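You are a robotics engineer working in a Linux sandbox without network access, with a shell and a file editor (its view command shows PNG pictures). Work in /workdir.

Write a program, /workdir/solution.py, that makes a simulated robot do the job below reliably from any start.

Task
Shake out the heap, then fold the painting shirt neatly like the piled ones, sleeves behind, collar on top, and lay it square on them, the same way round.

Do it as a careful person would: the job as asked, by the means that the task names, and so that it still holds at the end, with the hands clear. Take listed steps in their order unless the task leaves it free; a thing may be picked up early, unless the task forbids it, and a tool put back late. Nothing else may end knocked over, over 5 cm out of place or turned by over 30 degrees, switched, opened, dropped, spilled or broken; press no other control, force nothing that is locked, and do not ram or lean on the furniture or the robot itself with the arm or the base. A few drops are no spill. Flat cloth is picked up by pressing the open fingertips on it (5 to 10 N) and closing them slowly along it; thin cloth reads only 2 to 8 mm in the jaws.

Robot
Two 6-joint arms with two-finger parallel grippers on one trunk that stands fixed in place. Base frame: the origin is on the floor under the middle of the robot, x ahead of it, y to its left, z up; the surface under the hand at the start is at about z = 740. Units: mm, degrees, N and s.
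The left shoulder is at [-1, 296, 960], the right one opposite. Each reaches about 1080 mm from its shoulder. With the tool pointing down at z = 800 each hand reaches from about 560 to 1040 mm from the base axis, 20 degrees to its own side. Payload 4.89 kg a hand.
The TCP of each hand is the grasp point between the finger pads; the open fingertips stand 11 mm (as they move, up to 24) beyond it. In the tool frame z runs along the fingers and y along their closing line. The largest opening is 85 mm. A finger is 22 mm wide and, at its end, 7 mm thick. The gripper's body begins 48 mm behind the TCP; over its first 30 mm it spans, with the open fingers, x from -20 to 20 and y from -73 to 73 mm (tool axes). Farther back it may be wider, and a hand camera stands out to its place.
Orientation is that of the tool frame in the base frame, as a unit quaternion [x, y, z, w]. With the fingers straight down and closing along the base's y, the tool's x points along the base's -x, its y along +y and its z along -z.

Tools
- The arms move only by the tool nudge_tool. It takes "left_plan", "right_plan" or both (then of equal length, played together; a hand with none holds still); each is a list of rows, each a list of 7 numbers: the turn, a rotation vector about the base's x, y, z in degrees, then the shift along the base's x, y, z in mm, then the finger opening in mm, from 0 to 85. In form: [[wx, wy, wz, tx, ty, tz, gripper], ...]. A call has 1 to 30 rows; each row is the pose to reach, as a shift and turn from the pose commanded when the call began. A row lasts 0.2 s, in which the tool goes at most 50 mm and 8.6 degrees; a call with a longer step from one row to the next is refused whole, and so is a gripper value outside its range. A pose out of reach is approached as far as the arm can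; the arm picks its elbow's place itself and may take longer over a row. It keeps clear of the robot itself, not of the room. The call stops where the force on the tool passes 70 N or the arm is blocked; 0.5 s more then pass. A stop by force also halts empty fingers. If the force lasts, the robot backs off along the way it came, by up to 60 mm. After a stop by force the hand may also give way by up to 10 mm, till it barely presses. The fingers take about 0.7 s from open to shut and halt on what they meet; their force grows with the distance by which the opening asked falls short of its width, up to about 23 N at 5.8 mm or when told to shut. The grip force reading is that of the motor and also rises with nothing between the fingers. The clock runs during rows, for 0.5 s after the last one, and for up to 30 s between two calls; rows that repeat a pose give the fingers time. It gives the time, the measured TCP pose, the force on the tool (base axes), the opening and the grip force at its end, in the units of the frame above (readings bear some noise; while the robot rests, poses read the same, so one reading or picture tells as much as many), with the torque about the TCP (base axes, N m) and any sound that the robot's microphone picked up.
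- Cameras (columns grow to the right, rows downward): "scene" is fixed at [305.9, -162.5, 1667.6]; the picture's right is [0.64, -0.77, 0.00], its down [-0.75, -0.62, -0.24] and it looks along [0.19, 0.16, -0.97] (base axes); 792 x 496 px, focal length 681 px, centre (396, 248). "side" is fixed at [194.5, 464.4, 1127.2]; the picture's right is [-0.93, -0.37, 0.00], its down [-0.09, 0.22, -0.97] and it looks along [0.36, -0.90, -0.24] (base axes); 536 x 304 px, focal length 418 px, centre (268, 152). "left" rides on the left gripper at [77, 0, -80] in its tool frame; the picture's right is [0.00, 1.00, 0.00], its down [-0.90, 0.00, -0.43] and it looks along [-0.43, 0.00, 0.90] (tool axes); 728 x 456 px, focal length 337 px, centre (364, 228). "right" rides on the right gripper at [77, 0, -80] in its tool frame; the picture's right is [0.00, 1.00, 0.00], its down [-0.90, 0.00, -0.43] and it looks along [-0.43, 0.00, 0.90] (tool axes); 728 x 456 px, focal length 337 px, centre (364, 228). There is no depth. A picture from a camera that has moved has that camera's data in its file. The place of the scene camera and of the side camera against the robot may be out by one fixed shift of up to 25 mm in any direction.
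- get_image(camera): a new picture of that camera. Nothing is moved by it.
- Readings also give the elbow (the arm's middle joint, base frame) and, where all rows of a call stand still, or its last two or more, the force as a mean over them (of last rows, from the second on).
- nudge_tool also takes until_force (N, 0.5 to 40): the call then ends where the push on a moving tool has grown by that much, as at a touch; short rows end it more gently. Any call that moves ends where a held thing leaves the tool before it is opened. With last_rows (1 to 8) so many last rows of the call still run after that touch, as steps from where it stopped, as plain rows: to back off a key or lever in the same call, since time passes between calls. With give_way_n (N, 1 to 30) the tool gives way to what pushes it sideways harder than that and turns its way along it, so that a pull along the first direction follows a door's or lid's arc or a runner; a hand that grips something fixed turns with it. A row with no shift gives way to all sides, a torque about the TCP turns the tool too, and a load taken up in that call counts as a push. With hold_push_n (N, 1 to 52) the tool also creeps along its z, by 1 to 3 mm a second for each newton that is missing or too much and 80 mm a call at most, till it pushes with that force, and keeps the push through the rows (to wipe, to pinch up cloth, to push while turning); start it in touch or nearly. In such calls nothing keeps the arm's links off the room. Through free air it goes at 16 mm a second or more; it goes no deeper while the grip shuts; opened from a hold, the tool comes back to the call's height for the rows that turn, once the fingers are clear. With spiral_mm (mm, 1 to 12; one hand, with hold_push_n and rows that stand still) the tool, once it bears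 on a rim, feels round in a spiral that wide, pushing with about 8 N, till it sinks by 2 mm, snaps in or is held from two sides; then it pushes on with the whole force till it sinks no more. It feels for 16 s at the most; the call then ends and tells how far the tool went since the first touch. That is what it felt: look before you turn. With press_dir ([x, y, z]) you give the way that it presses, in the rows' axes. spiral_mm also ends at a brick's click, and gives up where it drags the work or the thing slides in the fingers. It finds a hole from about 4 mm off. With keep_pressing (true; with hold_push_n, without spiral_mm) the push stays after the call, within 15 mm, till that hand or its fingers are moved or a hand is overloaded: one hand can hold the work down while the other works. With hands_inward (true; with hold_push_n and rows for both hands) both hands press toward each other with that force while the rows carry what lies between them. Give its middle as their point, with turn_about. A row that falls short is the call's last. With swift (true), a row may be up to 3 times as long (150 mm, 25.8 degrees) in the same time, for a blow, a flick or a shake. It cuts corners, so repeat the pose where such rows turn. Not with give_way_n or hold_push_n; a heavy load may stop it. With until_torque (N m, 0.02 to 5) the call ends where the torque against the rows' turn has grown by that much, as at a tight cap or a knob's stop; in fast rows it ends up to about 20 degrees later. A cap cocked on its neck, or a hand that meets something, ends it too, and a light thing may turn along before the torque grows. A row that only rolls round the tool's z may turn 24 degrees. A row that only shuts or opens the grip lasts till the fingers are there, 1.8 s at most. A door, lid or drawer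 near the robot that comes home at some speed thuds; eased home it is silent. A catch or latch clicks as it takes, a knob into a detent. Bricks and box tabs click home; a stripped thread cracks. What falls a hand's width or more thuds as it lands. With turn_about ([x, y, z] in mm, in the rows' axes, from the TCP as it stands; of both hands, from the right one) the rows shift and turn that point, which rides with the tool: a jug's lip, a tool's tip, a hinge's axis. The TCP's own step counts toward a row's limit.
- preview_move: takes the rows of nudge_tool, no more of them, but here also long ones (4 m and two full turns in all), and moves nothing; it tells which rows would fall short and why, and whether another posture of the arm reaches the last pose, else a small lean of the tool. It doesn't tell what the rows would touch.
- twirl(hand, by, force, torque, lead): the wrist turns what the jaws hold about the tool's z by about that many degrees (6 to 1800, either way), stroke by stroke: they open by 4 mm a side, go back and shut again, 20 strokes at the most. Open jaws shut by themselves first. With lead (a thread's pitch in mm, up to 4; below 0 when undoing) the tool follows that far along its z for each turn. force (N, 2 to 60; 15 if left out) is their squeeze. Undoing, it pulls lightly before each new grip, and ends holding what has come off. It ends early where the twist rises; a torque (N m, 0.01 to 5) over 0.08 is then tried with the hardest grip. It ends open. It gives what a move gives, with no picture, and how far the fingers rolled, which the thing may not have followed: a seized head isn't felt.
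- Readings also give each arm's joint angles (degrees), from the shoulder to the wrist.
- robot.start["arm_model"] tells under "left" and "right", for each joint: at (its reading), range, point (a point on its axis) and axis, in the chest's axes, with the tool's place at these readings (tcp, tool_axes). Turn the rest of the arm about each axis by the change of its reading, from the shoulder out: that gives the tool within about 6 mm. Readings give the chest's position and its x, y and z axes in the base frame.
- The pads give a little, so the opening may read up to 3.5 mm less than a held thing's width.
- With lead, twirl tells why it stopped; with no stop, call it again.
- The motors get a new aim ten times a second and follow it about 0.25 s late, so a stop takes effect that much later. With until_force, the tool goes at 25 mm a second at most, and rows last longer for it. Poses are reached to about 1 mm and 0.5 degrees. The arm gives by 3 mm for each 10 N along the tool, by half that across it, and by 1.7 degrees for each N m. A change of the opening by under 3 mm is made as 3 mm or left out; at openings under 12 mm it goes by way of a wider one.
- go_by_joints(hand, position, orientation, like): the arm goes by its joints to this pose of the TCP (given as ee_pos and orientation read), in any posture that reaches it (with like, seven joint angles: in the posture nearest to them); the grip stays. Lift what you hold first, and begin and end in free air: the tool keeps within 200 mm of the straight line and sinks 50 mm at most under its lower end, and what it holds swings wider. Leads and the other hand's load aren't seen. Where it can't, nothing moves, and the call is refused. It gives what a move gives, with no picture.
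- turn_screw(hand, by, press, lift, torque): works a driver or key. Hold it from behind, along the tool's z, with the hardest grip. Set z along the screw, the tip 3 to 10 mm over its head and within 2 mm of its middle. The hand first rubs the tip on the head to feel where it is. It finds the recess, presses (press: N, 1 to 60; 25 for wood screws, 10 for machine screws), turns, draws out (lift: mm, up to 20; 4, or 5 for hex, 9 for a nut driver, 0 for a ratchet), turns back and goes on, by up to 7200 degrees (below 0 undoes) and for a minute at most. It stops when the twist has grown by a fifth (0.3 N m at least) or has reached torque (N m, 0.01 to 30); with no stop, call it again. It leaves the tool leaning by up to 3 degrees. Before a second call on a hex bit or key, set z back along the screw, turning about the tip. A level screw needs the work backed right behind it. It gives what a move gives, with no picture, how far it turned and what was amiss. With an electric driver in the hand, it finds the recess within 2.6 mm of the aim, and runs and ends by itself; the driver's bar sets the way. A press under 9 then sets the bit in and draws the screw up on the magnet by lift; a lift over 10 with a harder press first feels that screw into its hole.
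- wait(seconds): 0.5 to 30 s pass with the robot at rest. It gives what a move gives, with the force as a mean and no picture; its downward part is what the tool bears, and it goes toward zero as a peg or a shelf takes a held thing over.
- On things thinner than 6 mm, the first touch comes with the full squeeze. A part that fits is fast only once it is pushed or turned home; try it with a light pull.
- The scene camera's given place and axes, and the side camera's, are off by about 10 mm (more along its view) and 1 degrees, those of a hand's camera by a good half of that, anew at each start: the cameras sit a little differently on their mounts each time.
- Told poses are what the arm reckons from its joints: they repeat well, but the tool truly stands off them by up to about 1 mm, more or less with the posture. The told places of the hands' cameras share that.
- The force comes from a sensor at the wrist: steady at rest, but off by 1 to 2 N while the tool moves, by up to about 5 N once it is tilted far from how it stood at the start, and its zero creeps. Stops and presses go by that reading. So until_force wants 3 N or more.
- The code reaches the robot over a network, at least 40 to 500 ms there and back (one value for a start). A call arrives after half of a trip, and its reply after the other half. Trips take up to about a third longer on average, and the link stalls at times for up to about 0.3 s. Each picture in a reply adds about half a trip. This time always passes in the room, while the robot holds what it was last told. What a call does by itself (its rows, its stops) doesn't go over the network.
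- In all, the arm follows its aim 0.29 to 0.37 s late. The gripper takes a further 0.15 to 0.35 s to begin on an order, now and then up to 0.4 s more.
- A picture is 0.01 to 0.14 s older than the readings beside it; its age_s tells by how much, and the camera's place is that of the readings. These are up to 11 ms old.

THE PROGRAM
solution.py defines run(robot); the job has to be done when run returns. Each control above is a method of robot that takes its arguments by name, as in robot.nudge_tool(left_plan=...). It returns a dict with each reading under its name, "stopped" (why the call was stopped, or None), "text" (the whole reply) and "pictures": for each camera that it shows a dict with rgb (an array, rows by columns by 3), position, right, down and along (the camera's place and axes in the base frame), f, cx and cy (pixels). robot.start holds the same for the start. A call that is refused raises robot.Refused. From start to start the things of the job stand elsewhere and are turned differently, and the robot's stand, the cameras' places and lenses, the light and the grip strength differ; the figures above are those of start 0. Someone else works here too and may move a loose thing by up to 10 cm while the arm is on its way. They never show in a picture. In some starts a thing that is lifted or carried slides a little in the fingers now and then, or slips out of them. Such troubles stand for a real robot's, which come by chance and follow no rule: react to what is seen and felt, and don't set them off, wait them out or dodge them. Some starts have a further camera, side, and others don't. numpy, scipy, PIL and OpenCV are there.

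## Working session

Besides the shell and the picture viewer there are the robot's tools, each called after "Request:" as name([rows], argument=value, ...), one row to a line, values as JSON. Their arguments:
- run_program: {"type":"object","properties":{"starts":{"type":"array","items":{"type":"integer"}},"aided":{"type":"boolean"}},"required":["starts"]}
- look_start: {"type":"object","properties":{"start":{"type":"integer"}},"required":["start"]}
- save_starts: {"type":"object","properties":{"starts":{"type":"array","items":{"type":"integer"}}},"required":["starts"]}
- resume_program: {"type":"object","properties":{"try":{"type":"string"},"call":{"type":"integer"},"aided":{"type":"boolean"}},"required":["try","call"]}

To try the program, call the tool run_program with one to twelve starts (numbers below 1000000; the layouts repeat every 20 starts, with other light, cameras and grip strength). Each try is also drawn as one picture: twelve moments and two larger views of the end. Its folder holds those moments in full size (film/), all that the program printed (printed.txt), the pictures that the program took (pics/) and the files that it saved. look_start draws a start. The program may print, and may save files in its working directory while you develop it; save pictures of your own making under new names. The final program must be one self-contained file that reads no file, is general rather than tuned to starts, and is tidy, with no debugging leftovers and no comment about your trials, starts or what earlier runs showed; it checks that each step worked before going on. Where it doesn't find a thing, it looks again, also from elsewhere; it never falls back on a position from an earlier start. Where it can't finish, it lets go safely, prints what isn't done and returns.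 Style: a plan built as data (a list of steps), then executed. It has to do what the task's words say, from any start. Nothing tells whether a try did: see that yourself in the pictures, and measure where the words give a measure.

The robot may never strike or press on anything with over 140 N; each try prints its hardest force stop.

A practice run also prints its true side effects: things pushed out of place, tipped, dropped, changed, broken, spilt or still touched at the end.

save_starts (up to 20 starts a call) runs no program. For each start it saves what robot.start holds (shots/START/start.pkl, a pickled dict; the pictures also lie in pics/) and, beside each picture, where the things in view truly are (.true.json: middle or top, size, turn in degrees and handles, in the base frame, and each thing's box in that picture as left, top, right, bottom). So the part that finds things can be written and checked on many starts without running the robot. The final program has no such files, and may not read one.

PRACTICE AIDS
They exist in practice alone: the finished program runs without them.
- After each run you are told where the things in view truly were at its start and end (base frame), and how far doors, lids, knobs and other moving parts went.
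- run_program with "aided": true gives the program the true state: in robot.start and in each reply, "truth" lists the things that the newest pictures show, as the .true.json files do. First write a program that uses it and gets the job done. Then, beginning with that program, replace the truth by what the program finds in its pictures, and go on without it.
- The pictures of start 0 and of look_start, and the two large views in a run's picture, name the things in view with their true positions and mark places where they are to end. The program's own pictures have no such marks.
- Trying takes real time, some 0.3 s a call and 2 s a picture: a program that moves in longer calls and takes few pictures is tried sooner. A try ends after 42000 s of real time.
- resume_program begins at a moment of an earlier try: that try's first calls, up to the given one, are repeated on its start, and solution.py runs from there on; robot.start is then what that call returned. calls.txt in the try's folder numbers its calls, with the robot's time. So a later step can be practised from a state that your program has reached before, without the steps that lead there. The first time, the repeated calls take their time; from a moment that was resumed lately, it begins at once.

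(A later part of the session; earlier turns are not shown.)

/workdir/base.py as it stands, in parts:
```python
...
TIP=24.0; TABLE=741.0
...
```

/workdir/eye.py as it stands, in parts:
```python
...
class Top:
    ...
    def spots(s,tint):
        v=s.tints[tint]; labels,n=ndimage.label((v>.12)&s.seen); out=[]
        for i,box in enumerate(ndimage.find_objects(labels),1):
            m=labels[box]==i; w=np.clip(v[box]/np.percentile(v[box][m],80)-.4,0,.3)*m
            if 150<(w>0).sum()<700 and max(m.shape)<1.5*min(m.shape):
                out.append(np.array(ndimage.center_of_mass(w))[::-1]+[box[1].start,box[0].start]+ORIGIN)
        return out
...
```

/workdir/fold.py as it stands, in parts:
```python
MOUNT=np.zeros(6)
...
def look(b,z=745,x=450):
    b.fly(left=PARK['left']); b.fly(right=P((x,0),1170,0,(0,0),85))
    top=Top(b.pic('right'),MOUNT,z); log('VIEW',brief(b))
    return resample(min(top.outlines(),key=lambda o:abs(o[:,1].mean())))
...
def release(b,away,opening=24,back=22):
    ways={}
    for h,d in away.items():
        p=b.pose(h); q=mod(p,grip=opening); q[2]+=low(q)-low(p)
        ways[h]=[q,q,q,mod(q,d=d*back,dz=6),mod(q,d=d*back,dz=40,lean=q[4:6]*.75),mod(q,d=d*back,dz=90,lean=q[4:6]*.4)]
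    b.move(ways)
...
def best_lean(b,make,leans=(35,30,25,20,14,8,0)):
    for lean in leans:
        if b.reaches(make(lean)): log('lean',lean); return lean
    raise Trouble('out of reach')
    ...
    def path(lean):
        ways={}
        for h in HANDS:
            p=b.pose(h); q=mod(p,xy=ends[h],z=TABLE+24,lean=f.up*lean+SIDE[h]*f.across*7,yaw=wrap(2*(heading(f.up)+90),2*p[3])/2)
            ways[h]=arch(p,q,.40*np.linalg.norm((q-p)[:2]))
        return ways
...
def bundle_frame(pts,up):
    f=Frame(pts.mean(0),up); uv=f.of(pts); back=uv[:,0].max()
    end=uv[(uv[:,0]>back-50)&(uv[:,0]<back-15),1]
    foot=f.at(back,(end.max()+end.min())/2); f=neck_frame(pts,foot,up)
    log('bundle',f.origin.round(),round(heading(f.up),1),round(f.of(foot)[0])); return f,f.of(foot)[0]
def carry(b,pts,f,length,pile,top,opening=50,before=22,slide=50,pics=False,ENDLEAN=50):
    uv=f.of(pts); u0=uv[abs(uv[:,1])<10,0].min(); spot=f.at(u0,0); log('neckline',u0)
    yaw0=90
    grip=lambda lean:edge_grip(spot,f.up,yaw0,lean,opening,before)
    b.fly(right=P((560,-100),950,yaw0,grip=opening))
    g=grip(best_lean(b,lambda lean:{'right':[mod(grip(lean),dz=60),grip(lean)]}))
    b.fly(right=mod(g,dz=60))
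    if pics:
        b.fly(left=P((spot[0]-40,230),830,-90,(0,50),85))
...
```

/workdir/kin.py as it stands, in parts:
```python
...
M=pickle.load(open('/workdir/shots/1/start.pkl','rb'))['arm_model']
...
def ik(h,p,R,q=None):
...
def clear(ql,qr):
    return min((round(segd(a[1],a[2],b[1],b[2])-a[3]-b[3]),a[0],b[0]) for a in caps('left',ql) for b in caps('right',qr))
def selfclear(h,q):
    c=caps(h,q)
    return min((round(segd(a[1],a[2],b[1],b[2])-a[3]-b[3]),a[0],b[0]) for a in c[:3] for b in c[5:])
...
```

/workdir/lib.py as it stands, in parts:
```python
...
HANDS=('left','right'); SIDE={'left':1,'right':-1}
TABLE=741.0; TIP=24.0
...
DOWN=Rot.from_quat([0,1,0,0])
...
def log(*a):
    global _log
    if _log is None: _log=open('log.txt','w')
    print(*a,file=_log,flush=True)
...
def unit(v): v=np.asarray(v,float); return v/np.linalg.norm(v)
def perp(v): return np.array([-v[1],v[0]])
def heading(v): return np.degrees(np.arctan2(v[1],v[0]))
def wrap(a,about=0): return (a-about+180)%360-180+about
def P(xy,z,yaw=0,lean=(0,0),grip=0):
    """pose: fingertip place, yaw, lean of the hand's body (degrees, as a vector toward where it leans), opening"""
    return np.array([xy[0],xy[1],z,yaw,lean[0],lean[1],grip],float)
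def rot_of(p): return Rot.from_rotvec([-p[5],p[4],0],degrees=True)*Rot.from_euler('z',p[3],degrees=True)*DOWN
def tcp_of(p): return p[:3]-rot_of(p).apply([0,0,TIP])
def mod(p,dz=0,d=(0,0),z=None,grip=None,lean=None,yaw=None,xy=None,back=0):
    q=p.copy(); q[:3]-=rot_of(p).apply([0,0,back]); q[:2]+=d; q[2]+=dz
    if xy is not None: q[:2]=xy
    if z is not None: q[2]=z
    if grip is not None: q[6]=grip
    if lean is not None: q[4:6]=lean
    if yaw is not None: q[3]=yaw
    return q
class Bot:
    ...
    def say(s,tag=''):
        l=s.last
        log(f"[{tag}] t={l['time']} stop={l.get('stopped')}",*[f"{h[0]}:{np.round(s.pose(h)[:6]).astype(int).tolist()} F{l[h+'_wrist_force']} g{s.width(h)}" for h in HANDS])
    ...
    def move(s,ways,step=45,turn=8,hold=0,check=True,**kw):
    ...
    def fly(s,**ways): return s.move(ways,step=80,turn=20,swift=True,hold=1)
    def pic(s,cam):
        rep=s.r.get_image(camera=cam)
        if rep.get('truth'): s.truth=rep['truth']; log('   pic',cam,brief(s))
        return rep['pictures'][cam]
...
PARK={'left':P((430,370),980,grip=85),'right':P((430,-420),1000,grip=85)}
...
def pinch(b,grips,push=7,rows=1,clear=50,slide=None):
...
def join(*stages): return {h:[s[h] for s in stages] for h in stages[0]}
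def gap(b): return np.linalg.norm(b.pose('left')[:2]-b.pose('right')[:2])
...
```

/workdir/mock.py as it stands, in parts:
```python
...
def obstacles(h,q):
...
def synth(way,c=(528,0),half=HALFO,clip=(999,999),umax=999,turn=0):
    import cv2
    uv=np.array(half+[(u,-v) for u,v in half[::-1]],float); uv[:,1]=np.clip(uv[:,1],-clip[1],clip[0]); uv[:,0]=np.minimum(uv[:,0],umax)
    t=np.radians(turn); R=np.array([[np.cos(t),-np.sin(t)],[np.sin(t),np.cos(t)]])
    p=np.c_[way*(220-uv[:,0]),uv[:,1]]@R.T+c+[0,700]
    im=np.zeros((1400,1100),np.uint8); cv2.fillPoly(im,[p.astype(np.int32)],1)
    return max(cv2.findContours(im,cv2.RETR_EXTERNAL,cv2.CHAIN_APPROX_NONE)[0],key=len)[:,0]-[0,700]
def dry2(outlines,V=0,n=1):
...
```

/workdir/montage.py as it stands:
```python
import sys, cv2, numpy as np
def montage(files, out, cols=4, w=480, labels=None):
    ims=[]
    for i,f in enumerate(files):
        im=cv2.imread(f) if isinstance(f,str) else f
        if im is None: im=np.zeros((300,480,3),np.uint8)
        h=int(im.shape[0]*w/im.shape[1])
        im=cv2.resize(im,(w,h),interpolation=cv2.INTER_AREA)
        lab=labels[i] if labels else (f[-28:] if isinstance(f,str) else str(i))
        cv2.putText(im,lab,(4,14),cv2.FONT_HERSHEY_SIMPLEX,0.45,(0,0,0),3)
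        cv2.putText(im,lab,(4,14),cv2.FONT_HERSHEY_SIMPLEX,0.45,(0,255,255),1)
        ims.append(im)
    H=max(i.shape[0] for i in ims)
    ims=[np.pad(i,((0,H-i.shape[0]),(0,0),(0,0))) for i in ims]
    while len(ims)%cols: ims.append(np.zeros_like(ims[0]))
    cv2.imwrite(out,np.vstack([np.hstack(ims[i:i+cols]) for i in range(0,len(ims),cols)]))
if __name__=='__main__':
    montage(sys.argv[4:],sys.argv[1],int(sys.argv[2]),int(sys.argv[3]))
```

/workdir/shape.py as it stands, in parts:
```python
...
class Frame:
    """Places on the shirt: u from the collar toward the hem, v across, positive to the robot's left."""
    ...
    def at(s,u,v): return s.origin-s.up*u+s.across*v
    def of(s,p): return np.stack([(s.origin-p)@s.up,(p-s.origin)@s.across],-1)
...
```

View /workdir/tmp/m.png

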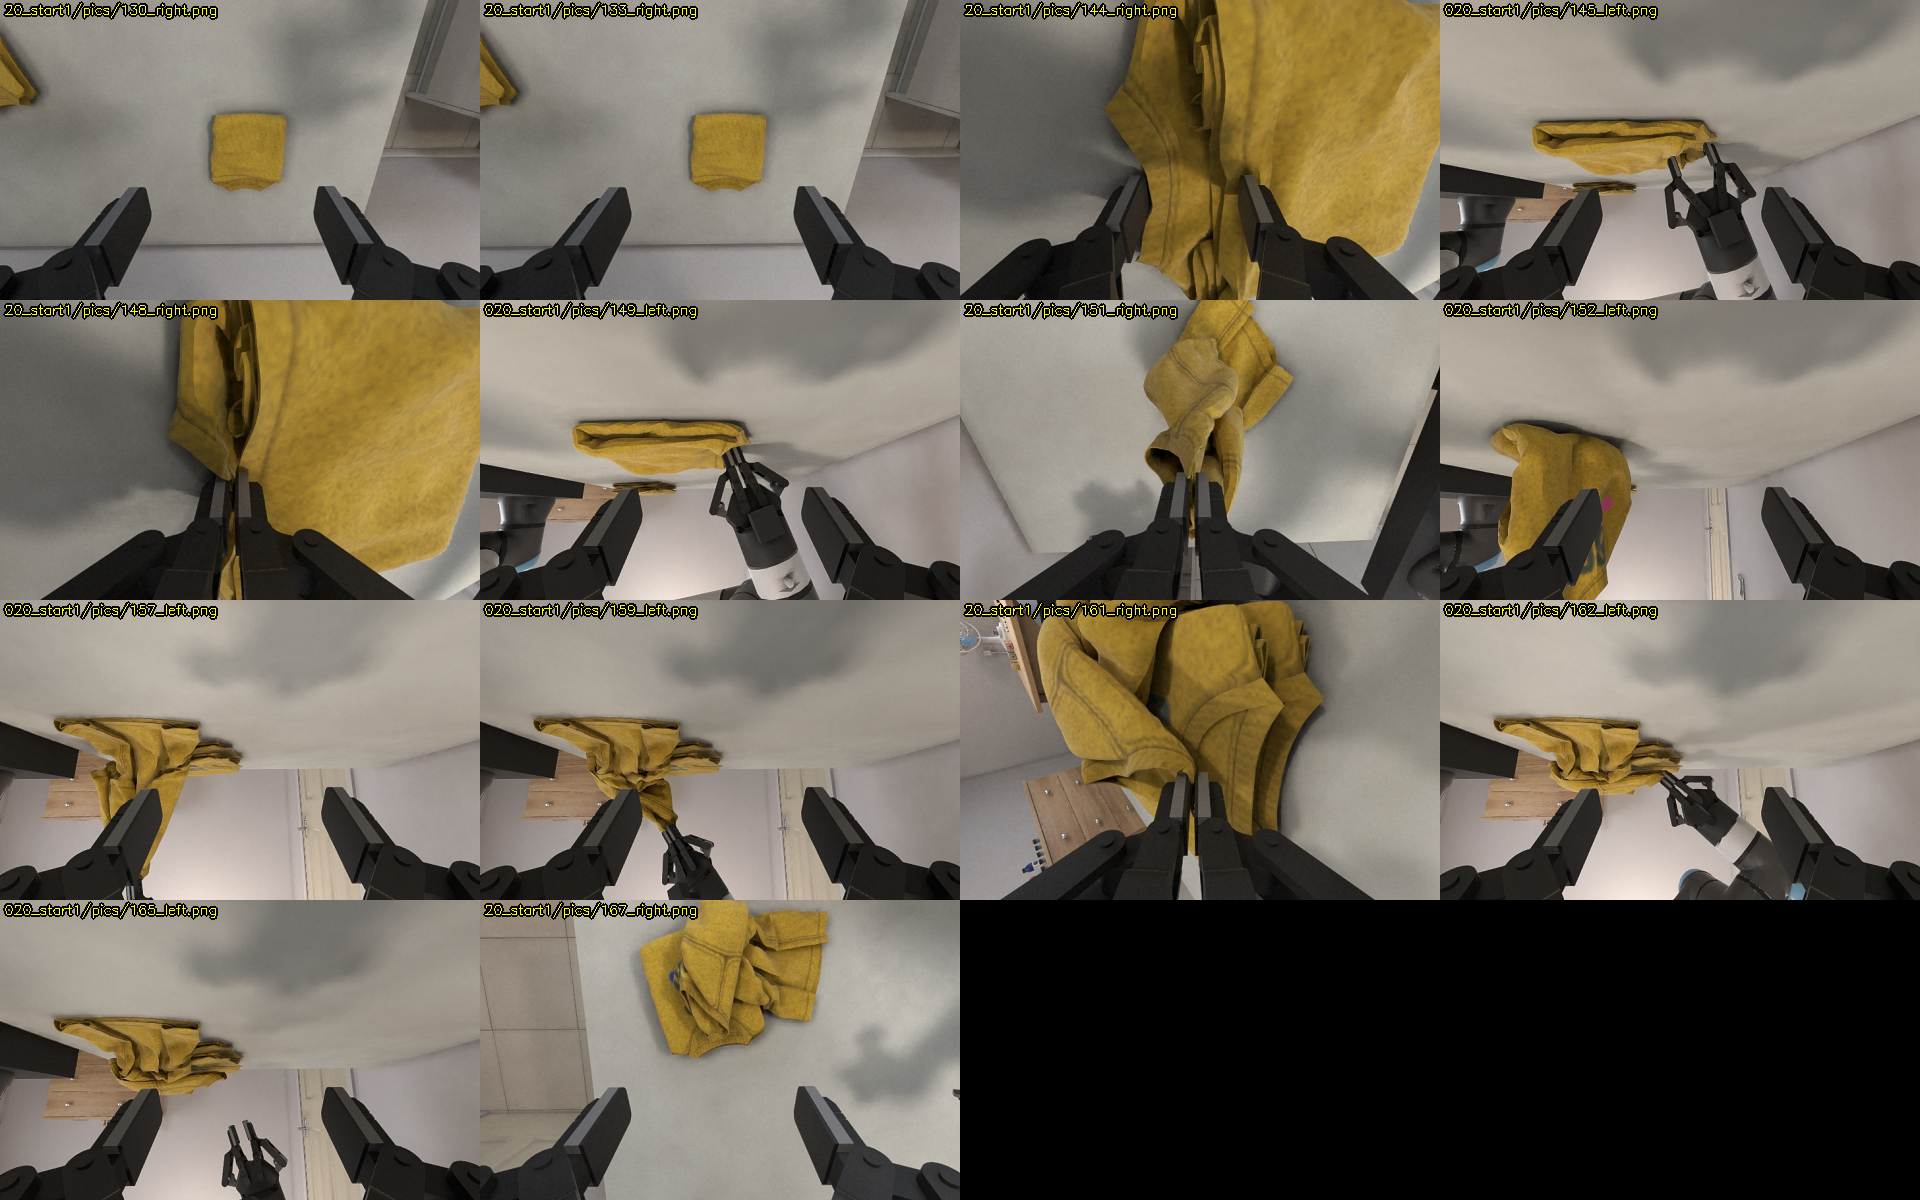

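```bash
cd /workdir && cat > t_reach.py <<'EOF'
import json,glob,kin,pickle
exec(open('lib.py').read())
piles={}
for n in range(20):
    for f in glob.glob(f'shots/{n}/pics/*.true.json'):
        ts=[t for t in json.load(open(f))['things'] if 'folded' in t['name'] and t['centre'][2]>765]
        if ts: piles[n]=(ts[0]['centre'][:2],ts[0]['yaw'])
if __name__=='__main__':
  for n in range(20):
    if n not in piles: print(n,None); continue
    c,yaw=piles[n]; up=np.array([np.cos(np.radians(yaw+90)),np.sin(np.radians(yaw+90))]); l=perp(up)
    out=[]
    for name,p in (('collarL',c+up*90+l*75),('midL',c+l*85),('foldL',c-up*100+l*75)):
        d=np.array([60,420])-p; res=None
        for lean in (0,15,30,45,55,65,75,85):
            q=P(p,795,heading(d)-90,unit(d)*lean); qq,e=kin.ik('left',tcp_of(q),rot_of(q))
            if e<1.5 and qq[2]>6: res=lean; break
        out.append(f'{name} {p.round()} r={np.linalg.norm(d):.0f} lean={res}')
    print(n,c,yaw,' | '.join(out))
EOF
python3 t_reach.py; python3 -c "
import kin,numpy as np
for h in ('left',): print(np.round(kin.M[h]['point']),np.round(kin.M[h]['axis'],2),kin.M[h]['at'],kin.M[h]['tcp'])"
```

```text
0 [446.0, -648.0] -104.0 collarL [ 551. -597.] r=1130 lean=None | midL [ 467. -566.] r=1066 lean=45 | foldL [ 367. -551.] r=1018 lean=30
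1 [409.0, -575.0] -74.0 collarL [ 475. -478.] r=989 lean=30 | midL [ 386. -493.] r=970 lean=15 | foldL [ 292. -530.] r=978 lean=15
2 [403.0, -513.0] -56.0 collarL [ 436. -400.] r=902 lean=0 | midL [ 355. -443.] r=912 lean=0 | foldL [ 278. -507.] r=952 lean=15
3 [382.0, -560.0] -75.0 collarL [ 450. -464.] r=966 lean=15 | midL [ 360. -478.] r=947 lean=15 | foldL [ 266. -513.] r=956 lean=15
4 [355.0, -460.0] -85.0 collarL [ 438. -377.] r=883 lean=0 | midL [ 348. -375.] r=846 lean=0 | foldL [ 249. -394.] r=836 lean=0
5 [466.0, -688.0] -114.0 collarL [ 579. -656.] r=1195 lean=None | midL [ 501. -610.] r=1121 lean=None | foldL [ 405. -579.] r=1057 lean=45
6 [372.0, -481.0] -102.0 collarL [ 476. -426.] r=943 lean=15 | midL [ 390. -398.] r=882 lean=0 | foldL [ 290. -387.] r=839 lean=0
7 [356.0, -473.0] -92.0 collarL [ 449. -401.] r=908 lean=0 | midL [ 359. -388.] r=862 lean=0 | foldL [ 259. -395.] r=838 lean=0
8 [394.0, -504.0] -80.0 collarL [ 470. -415.] r=930 lean=15 | midL [ 379. -420.] r=899 lean=0 | foldL [ 282. -448.] r=896 lean=0
9 [329.0, -493.0] -82.0 collarL [ 408. -406.] r=896 lean=0 | midL [ 317. -409.] r=868 lean=0 | foldL [ 220. -433.] r=867 lean=0
10 [385.0, -490.0] -105.0 collarL [ 491. -441.] r=963 lean=15 | midL [ 407. -408.] r=898 lean=0 | foldL [ 308. -392.] r=849 lean=0
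11 [405.0, -538.0] -121.0 collarL [ 521. -520.] r=1047 lean=45 | midL [ 449. -465.] r=967 lean=15 | foldL [ 358. -422.] r=893 lean=0
12 [400.0, -414.0] -95.0 collarL [ 496. -347.] r=882 lean=0 | midL [ 407. -329.] r=826 lean=0 | foldL [ 307. -331.] r=790 lean=0
13 [356.0, -520.0] -69.0 collarL [ 413. -418.] r=909 lean=0 | midL [ 326. -441.] r=901 lean=0 | foldL [ 236. -486.] r=923 lean=15
14 [369.0, -368.0] -78.0 collarL [ 441. -276.] r=794 lean=0 | midL [ 351. -285.] r=763 lean=0 | foldL [ 256. -315.] r=761 lean=0
15 [408.0, -458.0] -80.0 collarL [ 484. -369.] r=895 lean=0 | midL [ 393. -374.] r=861 lean=0 | foldL [ 296. -402.] r=855 lean=0
16 [416.0, -637.0] -98.0 collarL [ 516. -575.] r=1095 lean=55 | midL [ 428. -553.] r=1040 lean=30 | foldL [ 327. -549.] r=1005 lean=30
17 [358.0, -544.0] -75.0 collarL [ 426. -448.] r=942 lean=15 | midL [ 336. -462.] r=924 lean=15 | foldL [ 242. -497.] r=935 lean=15
18 [400.0, -629.0] -80.0 collarL [ 476. -540.] r=1046 lean=45 | midL [ 385. -545.] r=1019 lean=30 | foldL [ 288. -573.] r=1018 lean=30
19 [374.0, -635.0] -118.0 collarL [ 489. -611.] r=1117 lean=None | midL [ 414. -560.] r=1042 lean=30 | foldL [ 321. -522.] r=977 lean=15
[[ 60. 420.   0.]
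 [ 13. 290.   0.]
 [ 13. 290.   0.]
 [135. 385. 417.]
 [502. 251. 377.]
 [458. 132. 377.]
 [552.  98. 277.]] [[ 0.    0.   -1.  ]
 [ 0.34  0.94  0.  ]
 [ 0.    0.    0.  ]
 [ 0.34  0.94  0.  ]
 [-0.34 -0.94  0.  ]
 [ 0.94 -0.34  0.  ]
 [-0.    0.    1.  ]] [20.08, 11.22, 0.0, 84.62, 95.84, 90.0, 20.08] [551.8, 97.5, 135.0]
```

```bash
cd /workdir && cat > t_carry.py <<'EOF'
import kin,itertools,sys
from t_reach import piles
from mock import obstacles
exec(open('lib.py').read())
def pose(h,xy,z,up,pitch,side):
    # end-edge grip: closing along 'up'; pitch toward +up; side lean outward
    l=perp(up)*SIDE[h]
    R=Rot.from_euler('z',heading(up),degrees=True)*Rot.from_euler('y',pitch,degrees=True)*Rot.from_euler('x',-SIDE[h]*side,degrees=True)*Rot.from_euler('z',CAM*SIDE[h]*90,degrees=True)*DOWN
    return np.r_[xy,z]-R.apply([0,0,TIP]),R
def margin(h,q,e):
    return min(20-e*5 if e>1 else 99,(160-q[2])*8,(q[2]-8)*3,(178-abs(q[5]))*3,obstacles(h,q)[0],kin.selfclear(h,q)[0]+20)
CAM=-1
for n in range(20):
    c,yaw=piles[n]; up=np.array([np.cos(np.radians(yaw+90)),np.sin(np.radians(yaw+90))]); l=perp(up)
    line=[]
    for name,s,z,pitches in (('foldEnd',-105,795,(-35,-20,0,15)),('foldHigh',100,990,(0,)),('collarEnd',90,795,(35,20,0)),('collarHigh',-110,990,(0,20))):
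        sols={}
        for h in HANDS:
            sols[h]=[]
            for p in pitches:
                for sd in (8,20,35,50,60):
                    t,R=pose(h,c+up*s+l*SIDE[h]*72,z,up,p,sd); q,e=kin.ik(h,t,R); m=margin(h,q,e)
                    if m>5: sols[h].append((pitches.index(p)*10+sd/5,p,sd,q))
        best=None
        for a,b in sorted(itertools.product(sols['left'],sols['right']),key=lambda ab:ab[0][0]+ab[1][0]):
            cl=kin.clear(a[3],b[3])[0]
            if cl>10: best=(a[1:3],b[1:3],cl); break
        line.append(f'{name} {best if best else (len(sols["left"]),len(sols["right"]))}')
    print(n,c,yaw,' | '.join(line),flush=True)
EOF
time python3 t_carry.py
```

```text
0 [446.0, -648.0] -104.0 foldEnd ((-35, 50), (-35, 8), 42) | foldHigh (0, 5) | collarEnd (0, 15) | collarHigh ((0, 50), (0, 8), 89)
1 [409.0, -575.0] -74.0 foldEnd ((15, 60), (15, 8), 13) | foldHigh ((0, 35), (0, 8), 106) | collarEnd ((35, 35), (35, 8), 106) | collarHigh ((20, 35), (20, 8), 15)
2 [403.0, -513.0] -56.0 foldEnd (12, 5) | foldHigh ((0, 8), (0, 8), 67) | collarEnd ((35, 8), (35, 8), 78) | collarHigh ((20, 20), (20, 8), 14)
3 [382.0, -560.0] -75.0 foldEnd (13, 7) | foldHigh ((0, 35), (0, 8), 106) | collarEnd ((35, 20), (35, 8), 91) | collarHigh ((20, 20), (0, 8), 12)
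4 [355.0, -460.0] -85.0 foldEnd ((-35, 50), (0, 20), 14) | foldHigh ((0, 8), (0, 8), 78) | collarEnd ((35, 20), (35, 8), 91) | collarHigh ((20, 8), (20, 8), 27)
5 [466.0, -688.0] -114.0 foldEnd ((-35, 35), (-35, 8), 41) | foldHigh (0, 5) | collarEnd (0, 15) | collarHigh (0, 10)
6 [372.0, -481.0] -102.0 foldEnd ((-35, 35), (0, 20), 17) | foldHigh ((0, 35), (0, 8), 106) | collarEnd ((35, 50), (35, 8), 119) | collarHigh ((0, 8), (0, 8), 19)
7 [356.0, -473.0] -92.0 foldEnd ((-35, 50), (0, 8), 19) | foldHigh ((0, 20), (0, 8), 91) | collarEnd ((35, 20), (35, 8), 91) | collarHigh ((0, 8), (20, 8), 14)
8 [394.0, -504.0] -80.0 foldEnd ((15, 8), (0, 8), 13) | foldHigh ((0, 20), (0, 8), 91) | collarEnd ((35, 20), (35, 8), 91) | collarHigh ((0, 8), (0, 8), 22)
9 [329.0, -493.0] -82.0 foldEnd (10, 6) | foldHigh ((0, 8), (0, 8), 78) | collarEnd ((35, 8), (35, 8), 78) | collarHigh (10, 5)
10 [385.0, -490.0] -105.0 foldEnd ((-35, 35), (0, 20), 21) | foldHigh ((0, 35), (0, 8), 106) | collarEnd ((35, 50), (35, 8), 119) | collarHigh ((0, 8), (0, 8), 34)
11 [405.0, -538.0] -121.0 foldEnd ((-35, 20), (0, 8), 15) | foldHigh (0, 5) | collarEnd (0, 15) | collarHigh ((0, 8), (0, 8), 54)
12 [400.0, -414.0] -95.0 foldEnd ((-35, 35), (0, 8), 23) | foldHigh ((0, 8), (0, 8), 78) | collarEnd ((35, 20), (35, 8), 91) | collarHigh ((0, 8), (0, 8), 45)
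13 [356.0, -520.0] -69.0 foldEnd (11, 5) | foldHigh ((0, 20), (0, 8), 91) | collarEnd ((35, 8), (35, 8), 78) | collarHigh ((20, 8), (20, 8), 24)
14 [369.0, -368.0] -78.0 foldEnd ((-35, 50), (0, 8), 32) | foldHigh ((0, 8), (0, 8), 78) | collarEnd ((35, 8), (35, 8), 78) | collarHigh ((0, 8), (0, 8), 11)
15 [408.0, -458.0] -80.0 foldEnd ((0, 50), (0, 8), 15) | foldHigh ((0, 8), (0, 8), 78) | collarEnd ((35, 20), (35, 8), 91) | collarHigh ((0, 8), (0, 8), 41)
16 [416.0, -637.0] -98.0 foldEnd ((-35, 60), (-20, 8), 23) | foldHigh (0, 5) | collarEnd (0, 15) | collarHigh ((0, 35), (0, 8), 19)
17 [358.0, -544.0] -75.0 foldEnd (13, 5) | foldHigh ((0, 20), (0, 8), 91) | collarEnd ((35, 20), (35, 8), 91) | collarHigh (8, 5)
18 [400.0, -629.0] -80.0 foldEnd ((15, 60), (0, 8), 13) | foldHigh ((0, 50), (0, 8), 119) | collarEnd ((35, 50), (35, 8), 119) | collarHigh ((20, 35), (20, 8), 11)
19 [374.0, -635.0] -118.0 foldEnd ((-35, 50), (-20, 20), 53) | foldHigh (0, 5) | collarEnd (0, 15) | collarHigh ((0, 35), (0, 8), 49)
real	0m21.573s
user	0m21.021s
sys	0m0.126s
```

```bash
cd /workdir && python3 - <<'EOF'
s=open('/workdir/fold.py').read()
s=s[:s.index('def carry(')]
s+='''def slant(f,h,phi):
    return f.up*np.cos(np.radians(phi))+f.across*SIDE[h]*np.sin(np.radians(phi))
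def corner_pose(f,h,xy,z,phi,lean,grip=0):
    """A hand at a corner of the collar end, coming from phi degrees round toward the side."""
    out=slant(f,h,phi); return P(xy,z,wrap(2*(heading(out)+90),2*(-SIDE[h]*90+SIDE[h]*phi*np.sign(f.up[0])))/2,out*lean,grip)
def take_corners(b,pts,f,phis,uc=36,opening=40,lean=35,slide=27,pics=False):
    uv=f.of(pts); near=(uv[:,0]>45)&(uv[:,0]<90); spots={}
    for h in HANDS:
        s=SIDE[h]; k=phis[h]/90; spots[h]=(uc+22-8*k,s*((uv[near,1]*s).max()-14-8*k))
    log('spots',spots)
    grips=lambda lean:{h:corner_pose(f,h,f.at(*spots[h])+slant(f,h,phis[h])*slide,TABLE,phis[h],lean,opening) for h in HANDS}
    b.fly(right=P((480,-200),980,90,grip=opening),left=P((480,200),980,-90,grip=opening))
    g=grips(best_lean(b,lambda lean:{h:[mod(p,dz=60),p] for h,p in grips(lean).items()}))
    b.fly(**{h:mod(p,dz=60) for h,p in g.items()})
    pinch(b,g,slide={h:-slant(f,h,phis[h])*slide for h in HANDS},clear=20)
    if pics: b.pic('right'); b.pic('left')
    return {h:f.of(b.pose(h)[:2]) for h in HANDS}
def hang_pose(f,h,xy,z,phi,pitch=0):
    return P(xy,z,wrap(2*(heading(f.up)+90),-SIDE[h]*180)/2,f.across*SIDE[h]*np.clip(phi,10,50)+f.up*pitch)
def blend(a,c,t,xy,z): return mod(a+(c-a)*t,xy=xy,z=z)
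def lift_bundle(b,f,held,length,phis,top):
    ways={}
    for h in HANDS:
        u,v=held[h]; L=length-u; p=b.pose(h); q=hang_pose(f,h,f.at(length-15,v),top+L+35,phis[h])
        ways[h]=[blend(p,q,.45,f.at(u+L*.3,v),TABLE+L*.6),blend(p,q,.85,f.at(u+L*.7,v),TABLE+L*.95),q]
    b.move(ways,step=30); b.say('hung')
def lay_path(g,held,length,phis,top,leans):
    ways={}
    for h in HANDS:
        u,v=held[h]; L=length-u; p=hang_pose(g,h,g.at(length+12,v),top+L+35,phis[h],10); q=corner_pose(g,h,g.at(u,v),top+14,phis[h],leans[h])
        ways[h]=[p]+[blend(p,q,t,g.at(length+12-(L+12)*a,v),top+14+L*c) for a,c,t in ((0,.97,0),(.3,.83,.25),(.6,.56,.55),(.85,.22,.85),(.95,.04,1))]+[q]
    return ways
'''
open('/workdir/fold.py','w').write(s)
EOF
cat > exp.py <<'EOF'
def run(robot):
    global MOUNT
    b=Bot(robot); MOUNT=np.array([3.62, 4.62, 1.02, 0.15, 0.21, 0.38])
    try:
        pts=look(b,750); f,length=bundle_frame(pts,(1,-.05)); phis={'left':90,'right':45}
        held=take_corners(b,pts,f,phis,pics=True); log(held)
        lift_bundle(b,f,held,length,phis,TABLE); b.pic('right'); b.pic('left'); b.pic('side')
        g=Frame(np.array([345.,0]),(-1,0))
        ways=lay_path(g,held,length,phis,TABLE,{'left':50,'right':40})
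        b.move(ways,step=25); b.say('laid'); b.pic('right'); b.pic('left')
        release(b,{h:slant(g,h,phis[h]) for h in HANDS},back=32)
        b.fly(right=P((450,-200),950,0,grip=85))
        look(b)
    except Trouble as e: print('trouble',e); log('trouble',e)
EOF
cat lib.py eye.py shape.py fold.py exp.py > solution.py && python3 -c "
from mock import *
dry2([synth(1,c=(535,22),clip=(95,95),umax=226,turn=-2)])
"; cat tmp/log.txt | sed 's/np.float64//g'| cut -c1-200 | head -30
```

```text
call 8 run:389 {'left reach': (-25, [404, 91, 777]), 'left roll': (10, [404, 91, 777])}
call 9 run:390 release:284 {'left reach': (-172, [395, 123, 786]), 'left roll': (10, [395, 91, 780]), 'right elbow': (13, [365, -112, 787])}
V 0 time 31 calls 13
VIEW None
bundle [752.  14.] -2.1 225
spots {'left': (50.0, (72.79294540084493)), 'right': (54.0, (-78.00217590103023))}
lean 35
[pinched] t=13.3 stop=None l:[705, 89, 758, -2, 1, 35] F[0, 0, 0] g3.5 r:[695, -62, 758, 43, 24, -26] F[0, 0, 0] g3.5
{'left': array([50.       , 72.7929454]), 'right': array([ 54.       , -78.0021759])}
[hung] t=16.8 stop=None l:[545, 95, 951, -92, 2, 50] F[0, 0, 0] g3.5 r:[539, -56, 947, 88, -2, -45] F[0, 0, 0] g3.5
[laid] t=21.3 stop=None l:[395, 73, 755, -180, 0, 50] F[0, 0, 0] g3.5 r:[399, -78, 755, 135, -28, -28] F[0, 0, 0] g3.5
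VIEW None
```

```bash
cd /workdir && sed -i "s/'left':90,'right':45/'left':75,'right':45/; s/\[345.,0\]/[375.,0]/" exp.py && cat lib.py eye.py shape.py fold.py exp.py > solution.py && python3 -c "
from mock import *
dry2([synth(1,c=(535,22),clip=(95,95),umax=226,turn=-2)])
"; cat > last.py <<'EOF'
import glob,sys,os
from montage import montage
d=sys.argv[1]; n=int(sys.argv[2]); cols=int(sys.argv[3]) if len(sys.argv)>3 else 3
fs=sorted(glob.glob(f'runs/{d}/pics/*.png'),key=lambda f:int(os.path.basename(f).split('_')[0]))[-n:]
montage(fs,'tmp/m.png',cols,min(728,1800//cols),[os.path.basename(f) for f in fs])
EOF
```

```text
V 0 time 31 calls 13
```

Request:
resume_program(try="runs/019_start1", call=101, aided=true)

```text
start 1: the program ran to its end; ended at 192 s after 23 calls; force stops 0; side effects: none; picture: runs/021_start1/film.png
truly, at the start (base frame, mm): yellow painting shirt middle [417.0, -129.0, 772.0], its own corners (two of the hem, then the upper outer ends) [[496.0, -124.0, 741.0], [424.0, -133.0, 741.0], [368.0, -31.0, 741.0], [472.0, -206.0, 741.0]], the middle of its top edge [333.0, -107.0, 745.0], 20% lying open; folded painting shirt middle [409.0, -575.0, 771.0], turned -74.0 degrees; folded painting shirt middle [419.0, -563.0, 750.0], turned -77.0 degrees
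truly, at the end (base frame, mm): yellow painting shirt middle [495.0, 1.0, 757.0], its own corners (two of the hem, then the upper outer ends) [[403.0, -41.0, 750.0], [410.0, 35.0, 747.0], [502.0, -27.0, 755.0], [487.0, 25.0, 748.0]], the middle of its top edge [400.0, -7.0, 772.0], 25% lying open
```

```bash
cd /workdir && cat runs/021_start1/log.txt | sed 's/np.float64//g' | cut -c1-220; python3 last.py 021_start1 8 3
```

```text
   pic right ([[721.0, -26.0, 750.0], [721.0, 63.0, 753.0], [652.0, -8.0, 747.0], [663.0, 60.0, 757.0]], [753.0, 19.0, 745.0], 0.27, 781.0)
VIEW ([[721.0, -26.0, 750.0], [721.0, 63.0, 753.0], [652.0, -8.0, 747.0], [663.0, 60.0, 757.0]], [753.0, 19.0, 745.0], 0.27, 781.0)
bundle [754.  21.] -3.0 225
spots {'left': (51.333333333333336, (75.71458415598292)), 'right': (54.0, (-77.1084427178163))}
lean 35
[pinched] t=171.4 stop=None l:[706, 98, 749, -18, 11, 34] F[-1.4, -0.9, 5.2] g6.4 r:[696, -52, 750, 42, 24, -26] F[-1.2, 2.7, 6.8] g7.2
   pic right ([[725.0, -27.0, 748.0], [722.0, 64.0, 752.0], [655.0, -11.0, 747.0], [670.0, 59.0, 759.0]], [754.0, 18.0, 743.0], 0.27, 782.0)
   pic left ([[725.0, -27.0, 748.0], [722.0, 64.0, 752.0], [655.0, -11.0, 747.0], [670.0, 59.0, 759.0]], [754.0, 18.0, 743.0], 0.27, 782.0)
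{'left': array([51.91596862, 74.48166173]), 'right': array([ 54.01882381, -76.28016021])}
[hung] t=175.2 stop=None l:[548, 107, 947, -92, 2, 50] F[-1.2, -1.6, 0.5] g6.0 r:[540, -44, 945, 87, -3, -45] F[-1.2, 1.5, -0.2] g7.2
   pic right ([[545.0, -14.0, 969.0], [544.0, 65.0, 952.0], [553.0, 8.0, 879.0], [540.0, 62.0, 888.0]], [592.0, 18.0, 963.0], 0.1, 988.0)
   pic left ([[545.0, -14.0, 969.0], [544.0, 65.0, 952.0], [555.0, 8.0, 879.0], [541.0, 62.0, 888.0]], [592.0, 17.0, 963.0], 0.1, 988.0)
   pic side ([[545.0, -14.0, 969.0], [544.0, 65.0, 952.0], [555.0, 8.0, 879.0], [542.0, 62.0, 888.0]], [592.0, 17.0, 963.0], 0.1, 988.0)
[laid] t=180.6 stop=None l:[428, 74, 755, -165, -13, 48] F[-0.5, -1.4, 2.1] g5.6 r:[429, -76, 756, 135, -28, -29] F[0.1, 0.9, 1.4] g6.8
   pic right ([[406.0, -45.0, 758.0], [411.0, 38.0, 748.0], [502.0, -27.0, 755.0], [487.0, 24.0, 749.0]], [403.0, -11.0, 777.0], 0.24, 789.0)
   pic left ([[406.0, -45.0, 758.0], [411.0, 38.0, 748.0], [502.0, -27.0, 755.0], [487.0, 24.0, 749.0]], [404.0, -11.0, 777.0], 0.24, 789.0)
   pic right ([[403.0, -41.0, 750.0], [410.0, 35.0, 747.0], [502.0, -27.0, 755.0], [487.0, 25.0, 748.0]], [400.0, -7.0, 772.0], 0.25, 791.0)
VIEW ([[403.0, -41.0, 750.0], [410.0, 35.0, 747.0], [502.0, -27.0, 755.0], [487.0, 25.0, 748.0]], [400.0, -7.0, 772.0], 0.25, 791.0)
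```

View /workdir/tmp/m.png

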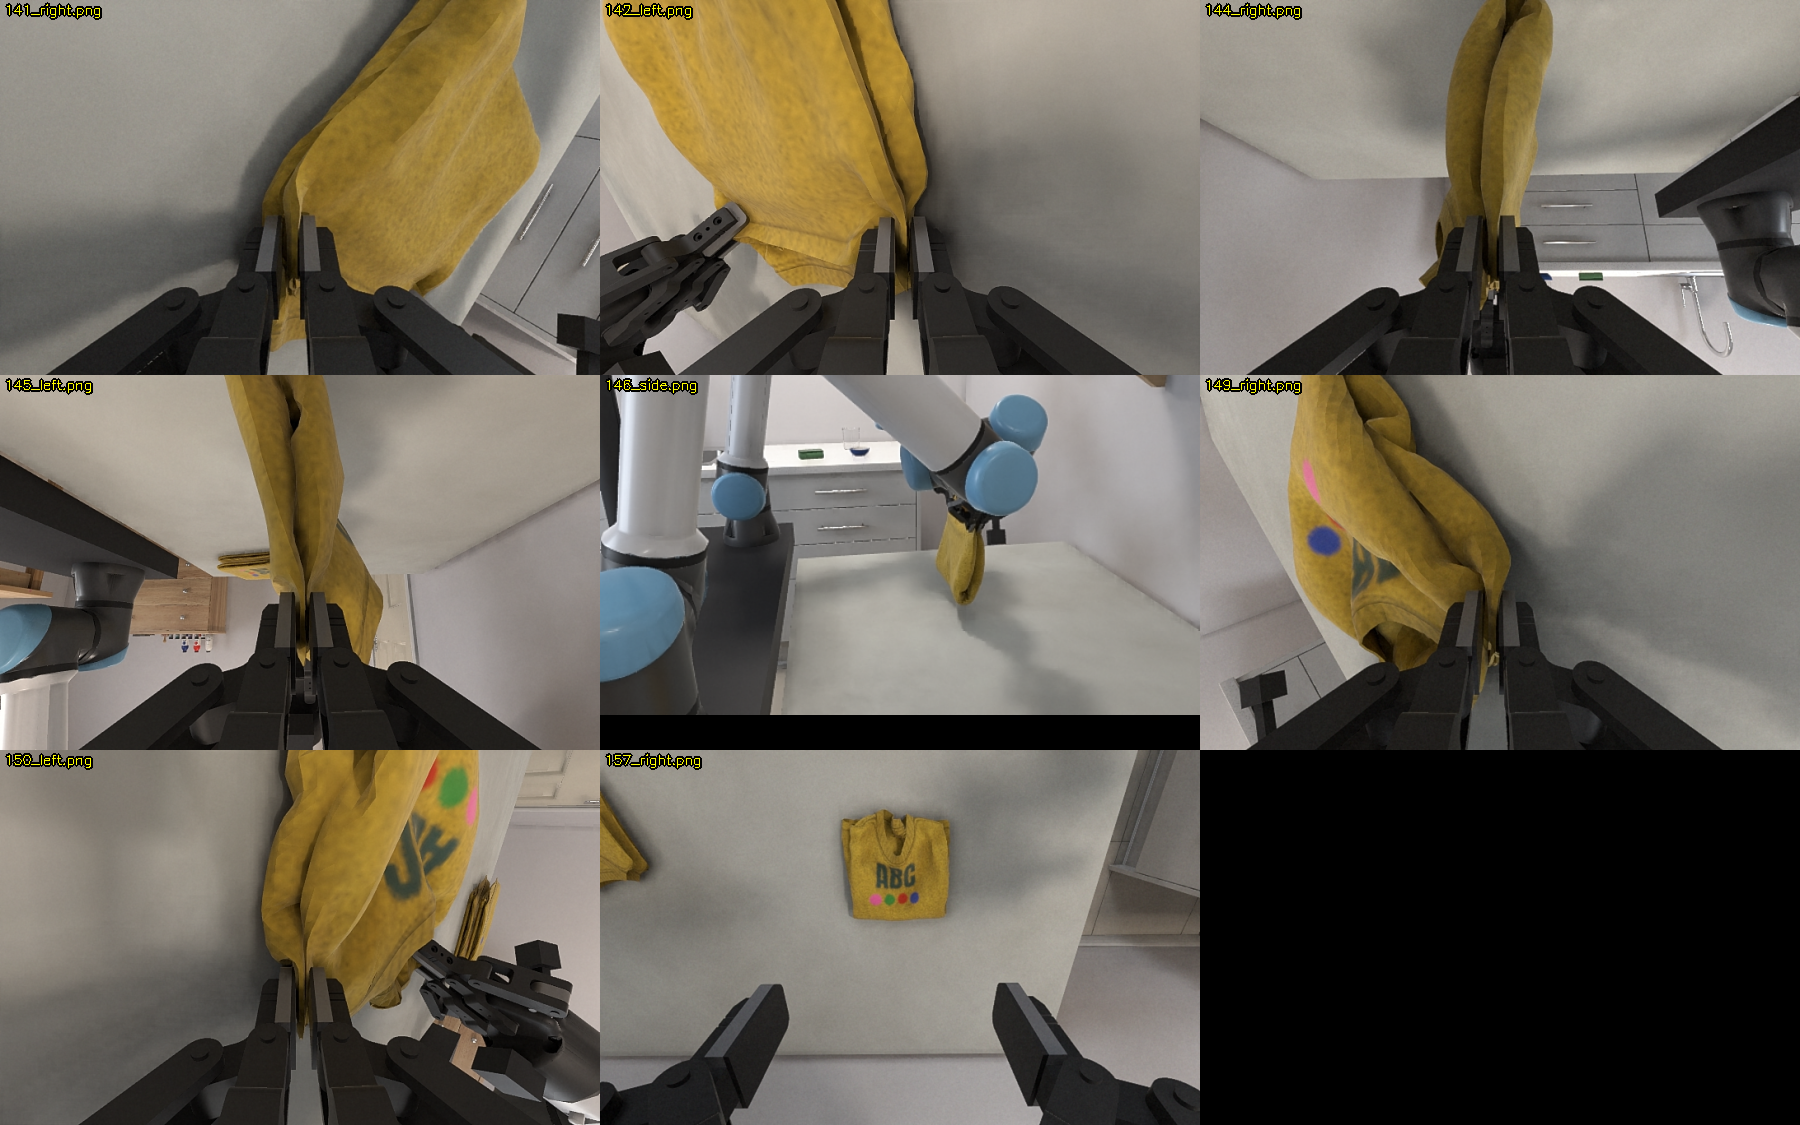

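```bash
cd /workdir && cat > exp.py <<'EOF'
def run(robot):
    global MOUNT
    b=Bot(robot); MOUNT=np.array([3.62, 4.62, 1.02, 0.15, 0.21, 0.38])
    try:
        pts=look(b,750); f,length=bundle_frame(pts,(1,-.05)); phis={'left':12,'right':12}
        held=take_corners(b,pts,f,phis,uc=33,opening=44,pics=True); log(held)
        lift_bundle(b,f,held,length,phis,TABLE); b.pic('right'); b.pic('side')
        b.move({h:mod(b.pose(h),d=f.across*SIDE[h]*20) for h in HANDS},step=4,until_force=3); b.say('taut')
        w=gap(b); w0=held['left'][1]-held['right'][1]; log(w0,w)
        for h in HANDS: held[h][1]+=SIDE[h]*max(0,w-w0-8)/2
        b.pic('right')
        g=Frame(np.array([345.,0]),(-1,0))
        ways=lay_path(g,held,length,phis,TABLE,{'left':42,'right':42})
        b.move(ways,step=25); b.say('laid'); b.pic('right'); b.pic('left')
        release(b,{h:slant(g,h,phis[h]) for h in HANDS},back=32)
        b.fly(right=P((450,-200),950,0,grip=85))
        b.fly(left=PARK['left']); b.fly(right=P((480,0),950,0,(20,0),85)); b.pic('right'); b.pic('side')
    except Trouble as e: print('trouble',e); log('trouble',e)
EOF
cat lib.py eye.py shape.py fold.py exp.py > solution.py && python3 -c "
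from mock import *
dry2([synth(1,c=(535,22),clip=(95,95),umax=226,turn=-2)])
"
```

```text
V 0 time 30 calls 13
```

Request:
resume_program(try="runs/019_start1", call=101, aided=true)

```text
start 1: the program ran to its end; ended at 191 s after 24 calls; force stops 0; side effects: none; picture: runs/022_start1/film.png
truly, at the start (base frame, mm): yellow painting shirt middle [417.0, -129.0, 772.0], its own corners (two of the hem, then the upper outer ends) [[496.0, -124.0, 741.0], [424.0, -133.0, 741.0], [368.0, -31.0, 741.0], [472.0, -206.0, 741.0]], the middle of its top edge [333.0, -107.0, 745.0], 20% lying open; folded painting shirt middle [409.0, -575.0, 771.0], turned -74.0 degrees; folded painting shirt middle [419.0, -563.0, 750.0], turned -77.0 degrees
truly, at the end (base frame, mm): yellow painting shirt middle [472.0, -3.0, 754.0], its own corners (two of the hem, then the upper outer ends) [[375.0, -48.0, 753.0], [377.0, 44.0, 750.0], [463.0, -29.0, 760.0], [459.0, 25.0, 754.0]], the middle of its top edge [368.0, -2.0, 753.0], 26% lying open
```

```bash
cd /workdir && cat runs/022_start1/log.txt | sed 's/np.float64//g' | cut -c1-220; python3 last.py 022_start1 9 3
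```

```text
   pic right ([[721.0, -26.0, 750.0], [721.0, 63.0, 753.0], [652.0, -8.0, 747.0], [663.0, 60.0, 757.0]], [753.0, 19.0, 745.0], 0.27, 781.0)
VIEW ([[721.0, -26.0, 750.0], [721.0, 63.0, 753.0], [652.0, -8.0, 747.0], [663.0, 60.0, 757.0]], [753.0, 19.0, 745.0], 0.27, 781.0)
bundle [754.  22.] -2.9 225
spots {'left': (53.93333333333333, (81.02897167991779)), 'right': (53.93333333333333, (-80.33527882399635))}
lean 35
[pinched] t=171.4 stop=None l:[704, 105, 748, -81, 35, 6] F[-1.2, -0.6, 6.6] g6.8 r:[695, -55, 750, 75, 34, -9] F[-1.4, 2.3, 6.0] g7.6
   pic right ([[711.0, -23.0, 754.0], [716.0, 67.0, 756.0], [646.0, -8.0, 747.0], [664.0, 61.0, 758.0]], [736.0, 20.0, 754.0], 0.26, 782.0)
   pic left ([[711.0, -23.0, 754.0], [716.0, 67.0, 756.0], [646.0, -8.0, 747.0], [664.0, 61.0, 758.0]], [736.0, 20.0, 754.0], 0.26, 782.0)
{'left': array([54.13839872, 80.61152055]), 'right': array([ 54.58825044, -79.98250293])}
[hung] t=174.6 stop=None l:[548, 113, 943, -93, 0, 12] F[-0.5, 0.0, -0.2] g6.0 r:[541, -48, 943, 87, -1, -12] F[-0.3, 0.2, -0.7] g6.8
   pic right ([[548.0, -15.0, 957.0], [541.0, 76.0, 961.0], [565.0, -1.0, 881.0], [540.0, 63.0, 882.0]], [570.0, 29.0, 963.0], 0.09, 971.0)
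   pic side ([[548.0, -15.0, 957.0], [541.0, 76.0, 961.0], [564.0, -2.0, 880.0], [540.0, 63.0, 882.0]], [570.0, 29.0, 963.0], 0.09, 971.0)
[taut] t=176.6 stop=stopped in row 4 (left hand): the force on the tool changed by as much as was asked; the commanded pose now lies on the row's line, as far along as the tool got l:[548, 120, 944, -93, 0, 12] F[-0.3, -
160.59402348128995 175.2772072873963
   pic right ([[545.0, -21.0, 958.0], [546.0, 82.0, 962.0], [558.0, 3.0, 884.0], [541.0, 59.0, 886.0]], [561.0, 30.0, 967.0], 0.09, 968.0)
[laid] t=181.4 stop=None l:[400, 85, 756, -102, -41, 9] F[0.1, -0.7, 1.5] g6.0 r:[399, -84, 756, 102, -42, -9] F[-0.2, -0.2, 2.7] g6.8
   pic right ([[389.0, -50.0, 764.0], [385.0, 48.0, 764.0], [462.0, -29.0, 760.0], [458.0, 26.0, 754.0]], [387.0, -1.0, 782.0], 0.24, 785.0)
   pic left ([[389.0, -50.0, 764.0], [385.0, 47.0, 764.0], [462.0, -29.0, 760.0], [458.0, 26.0, 754.0]], [387.0, -1.0, 782.0], 0.24, 785.0)
   pic right ([[375.0, -48.0, 753.0], [377.0, 44.0, 750.0], [463.0, -29.0, 760.0], [459.0, 25.0, 754.0]], [368.0, -2.0, 753.0], 0.26, 778.0)
   pic side ([[375.0, -48.0, 753.0], [377.0, 44.0, 750.0], [463.0, -29.0, 760.0], [459.0, 25.0, 754.0]], [368.0, -2.0, 753.0], 0.26, 778.0)
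```

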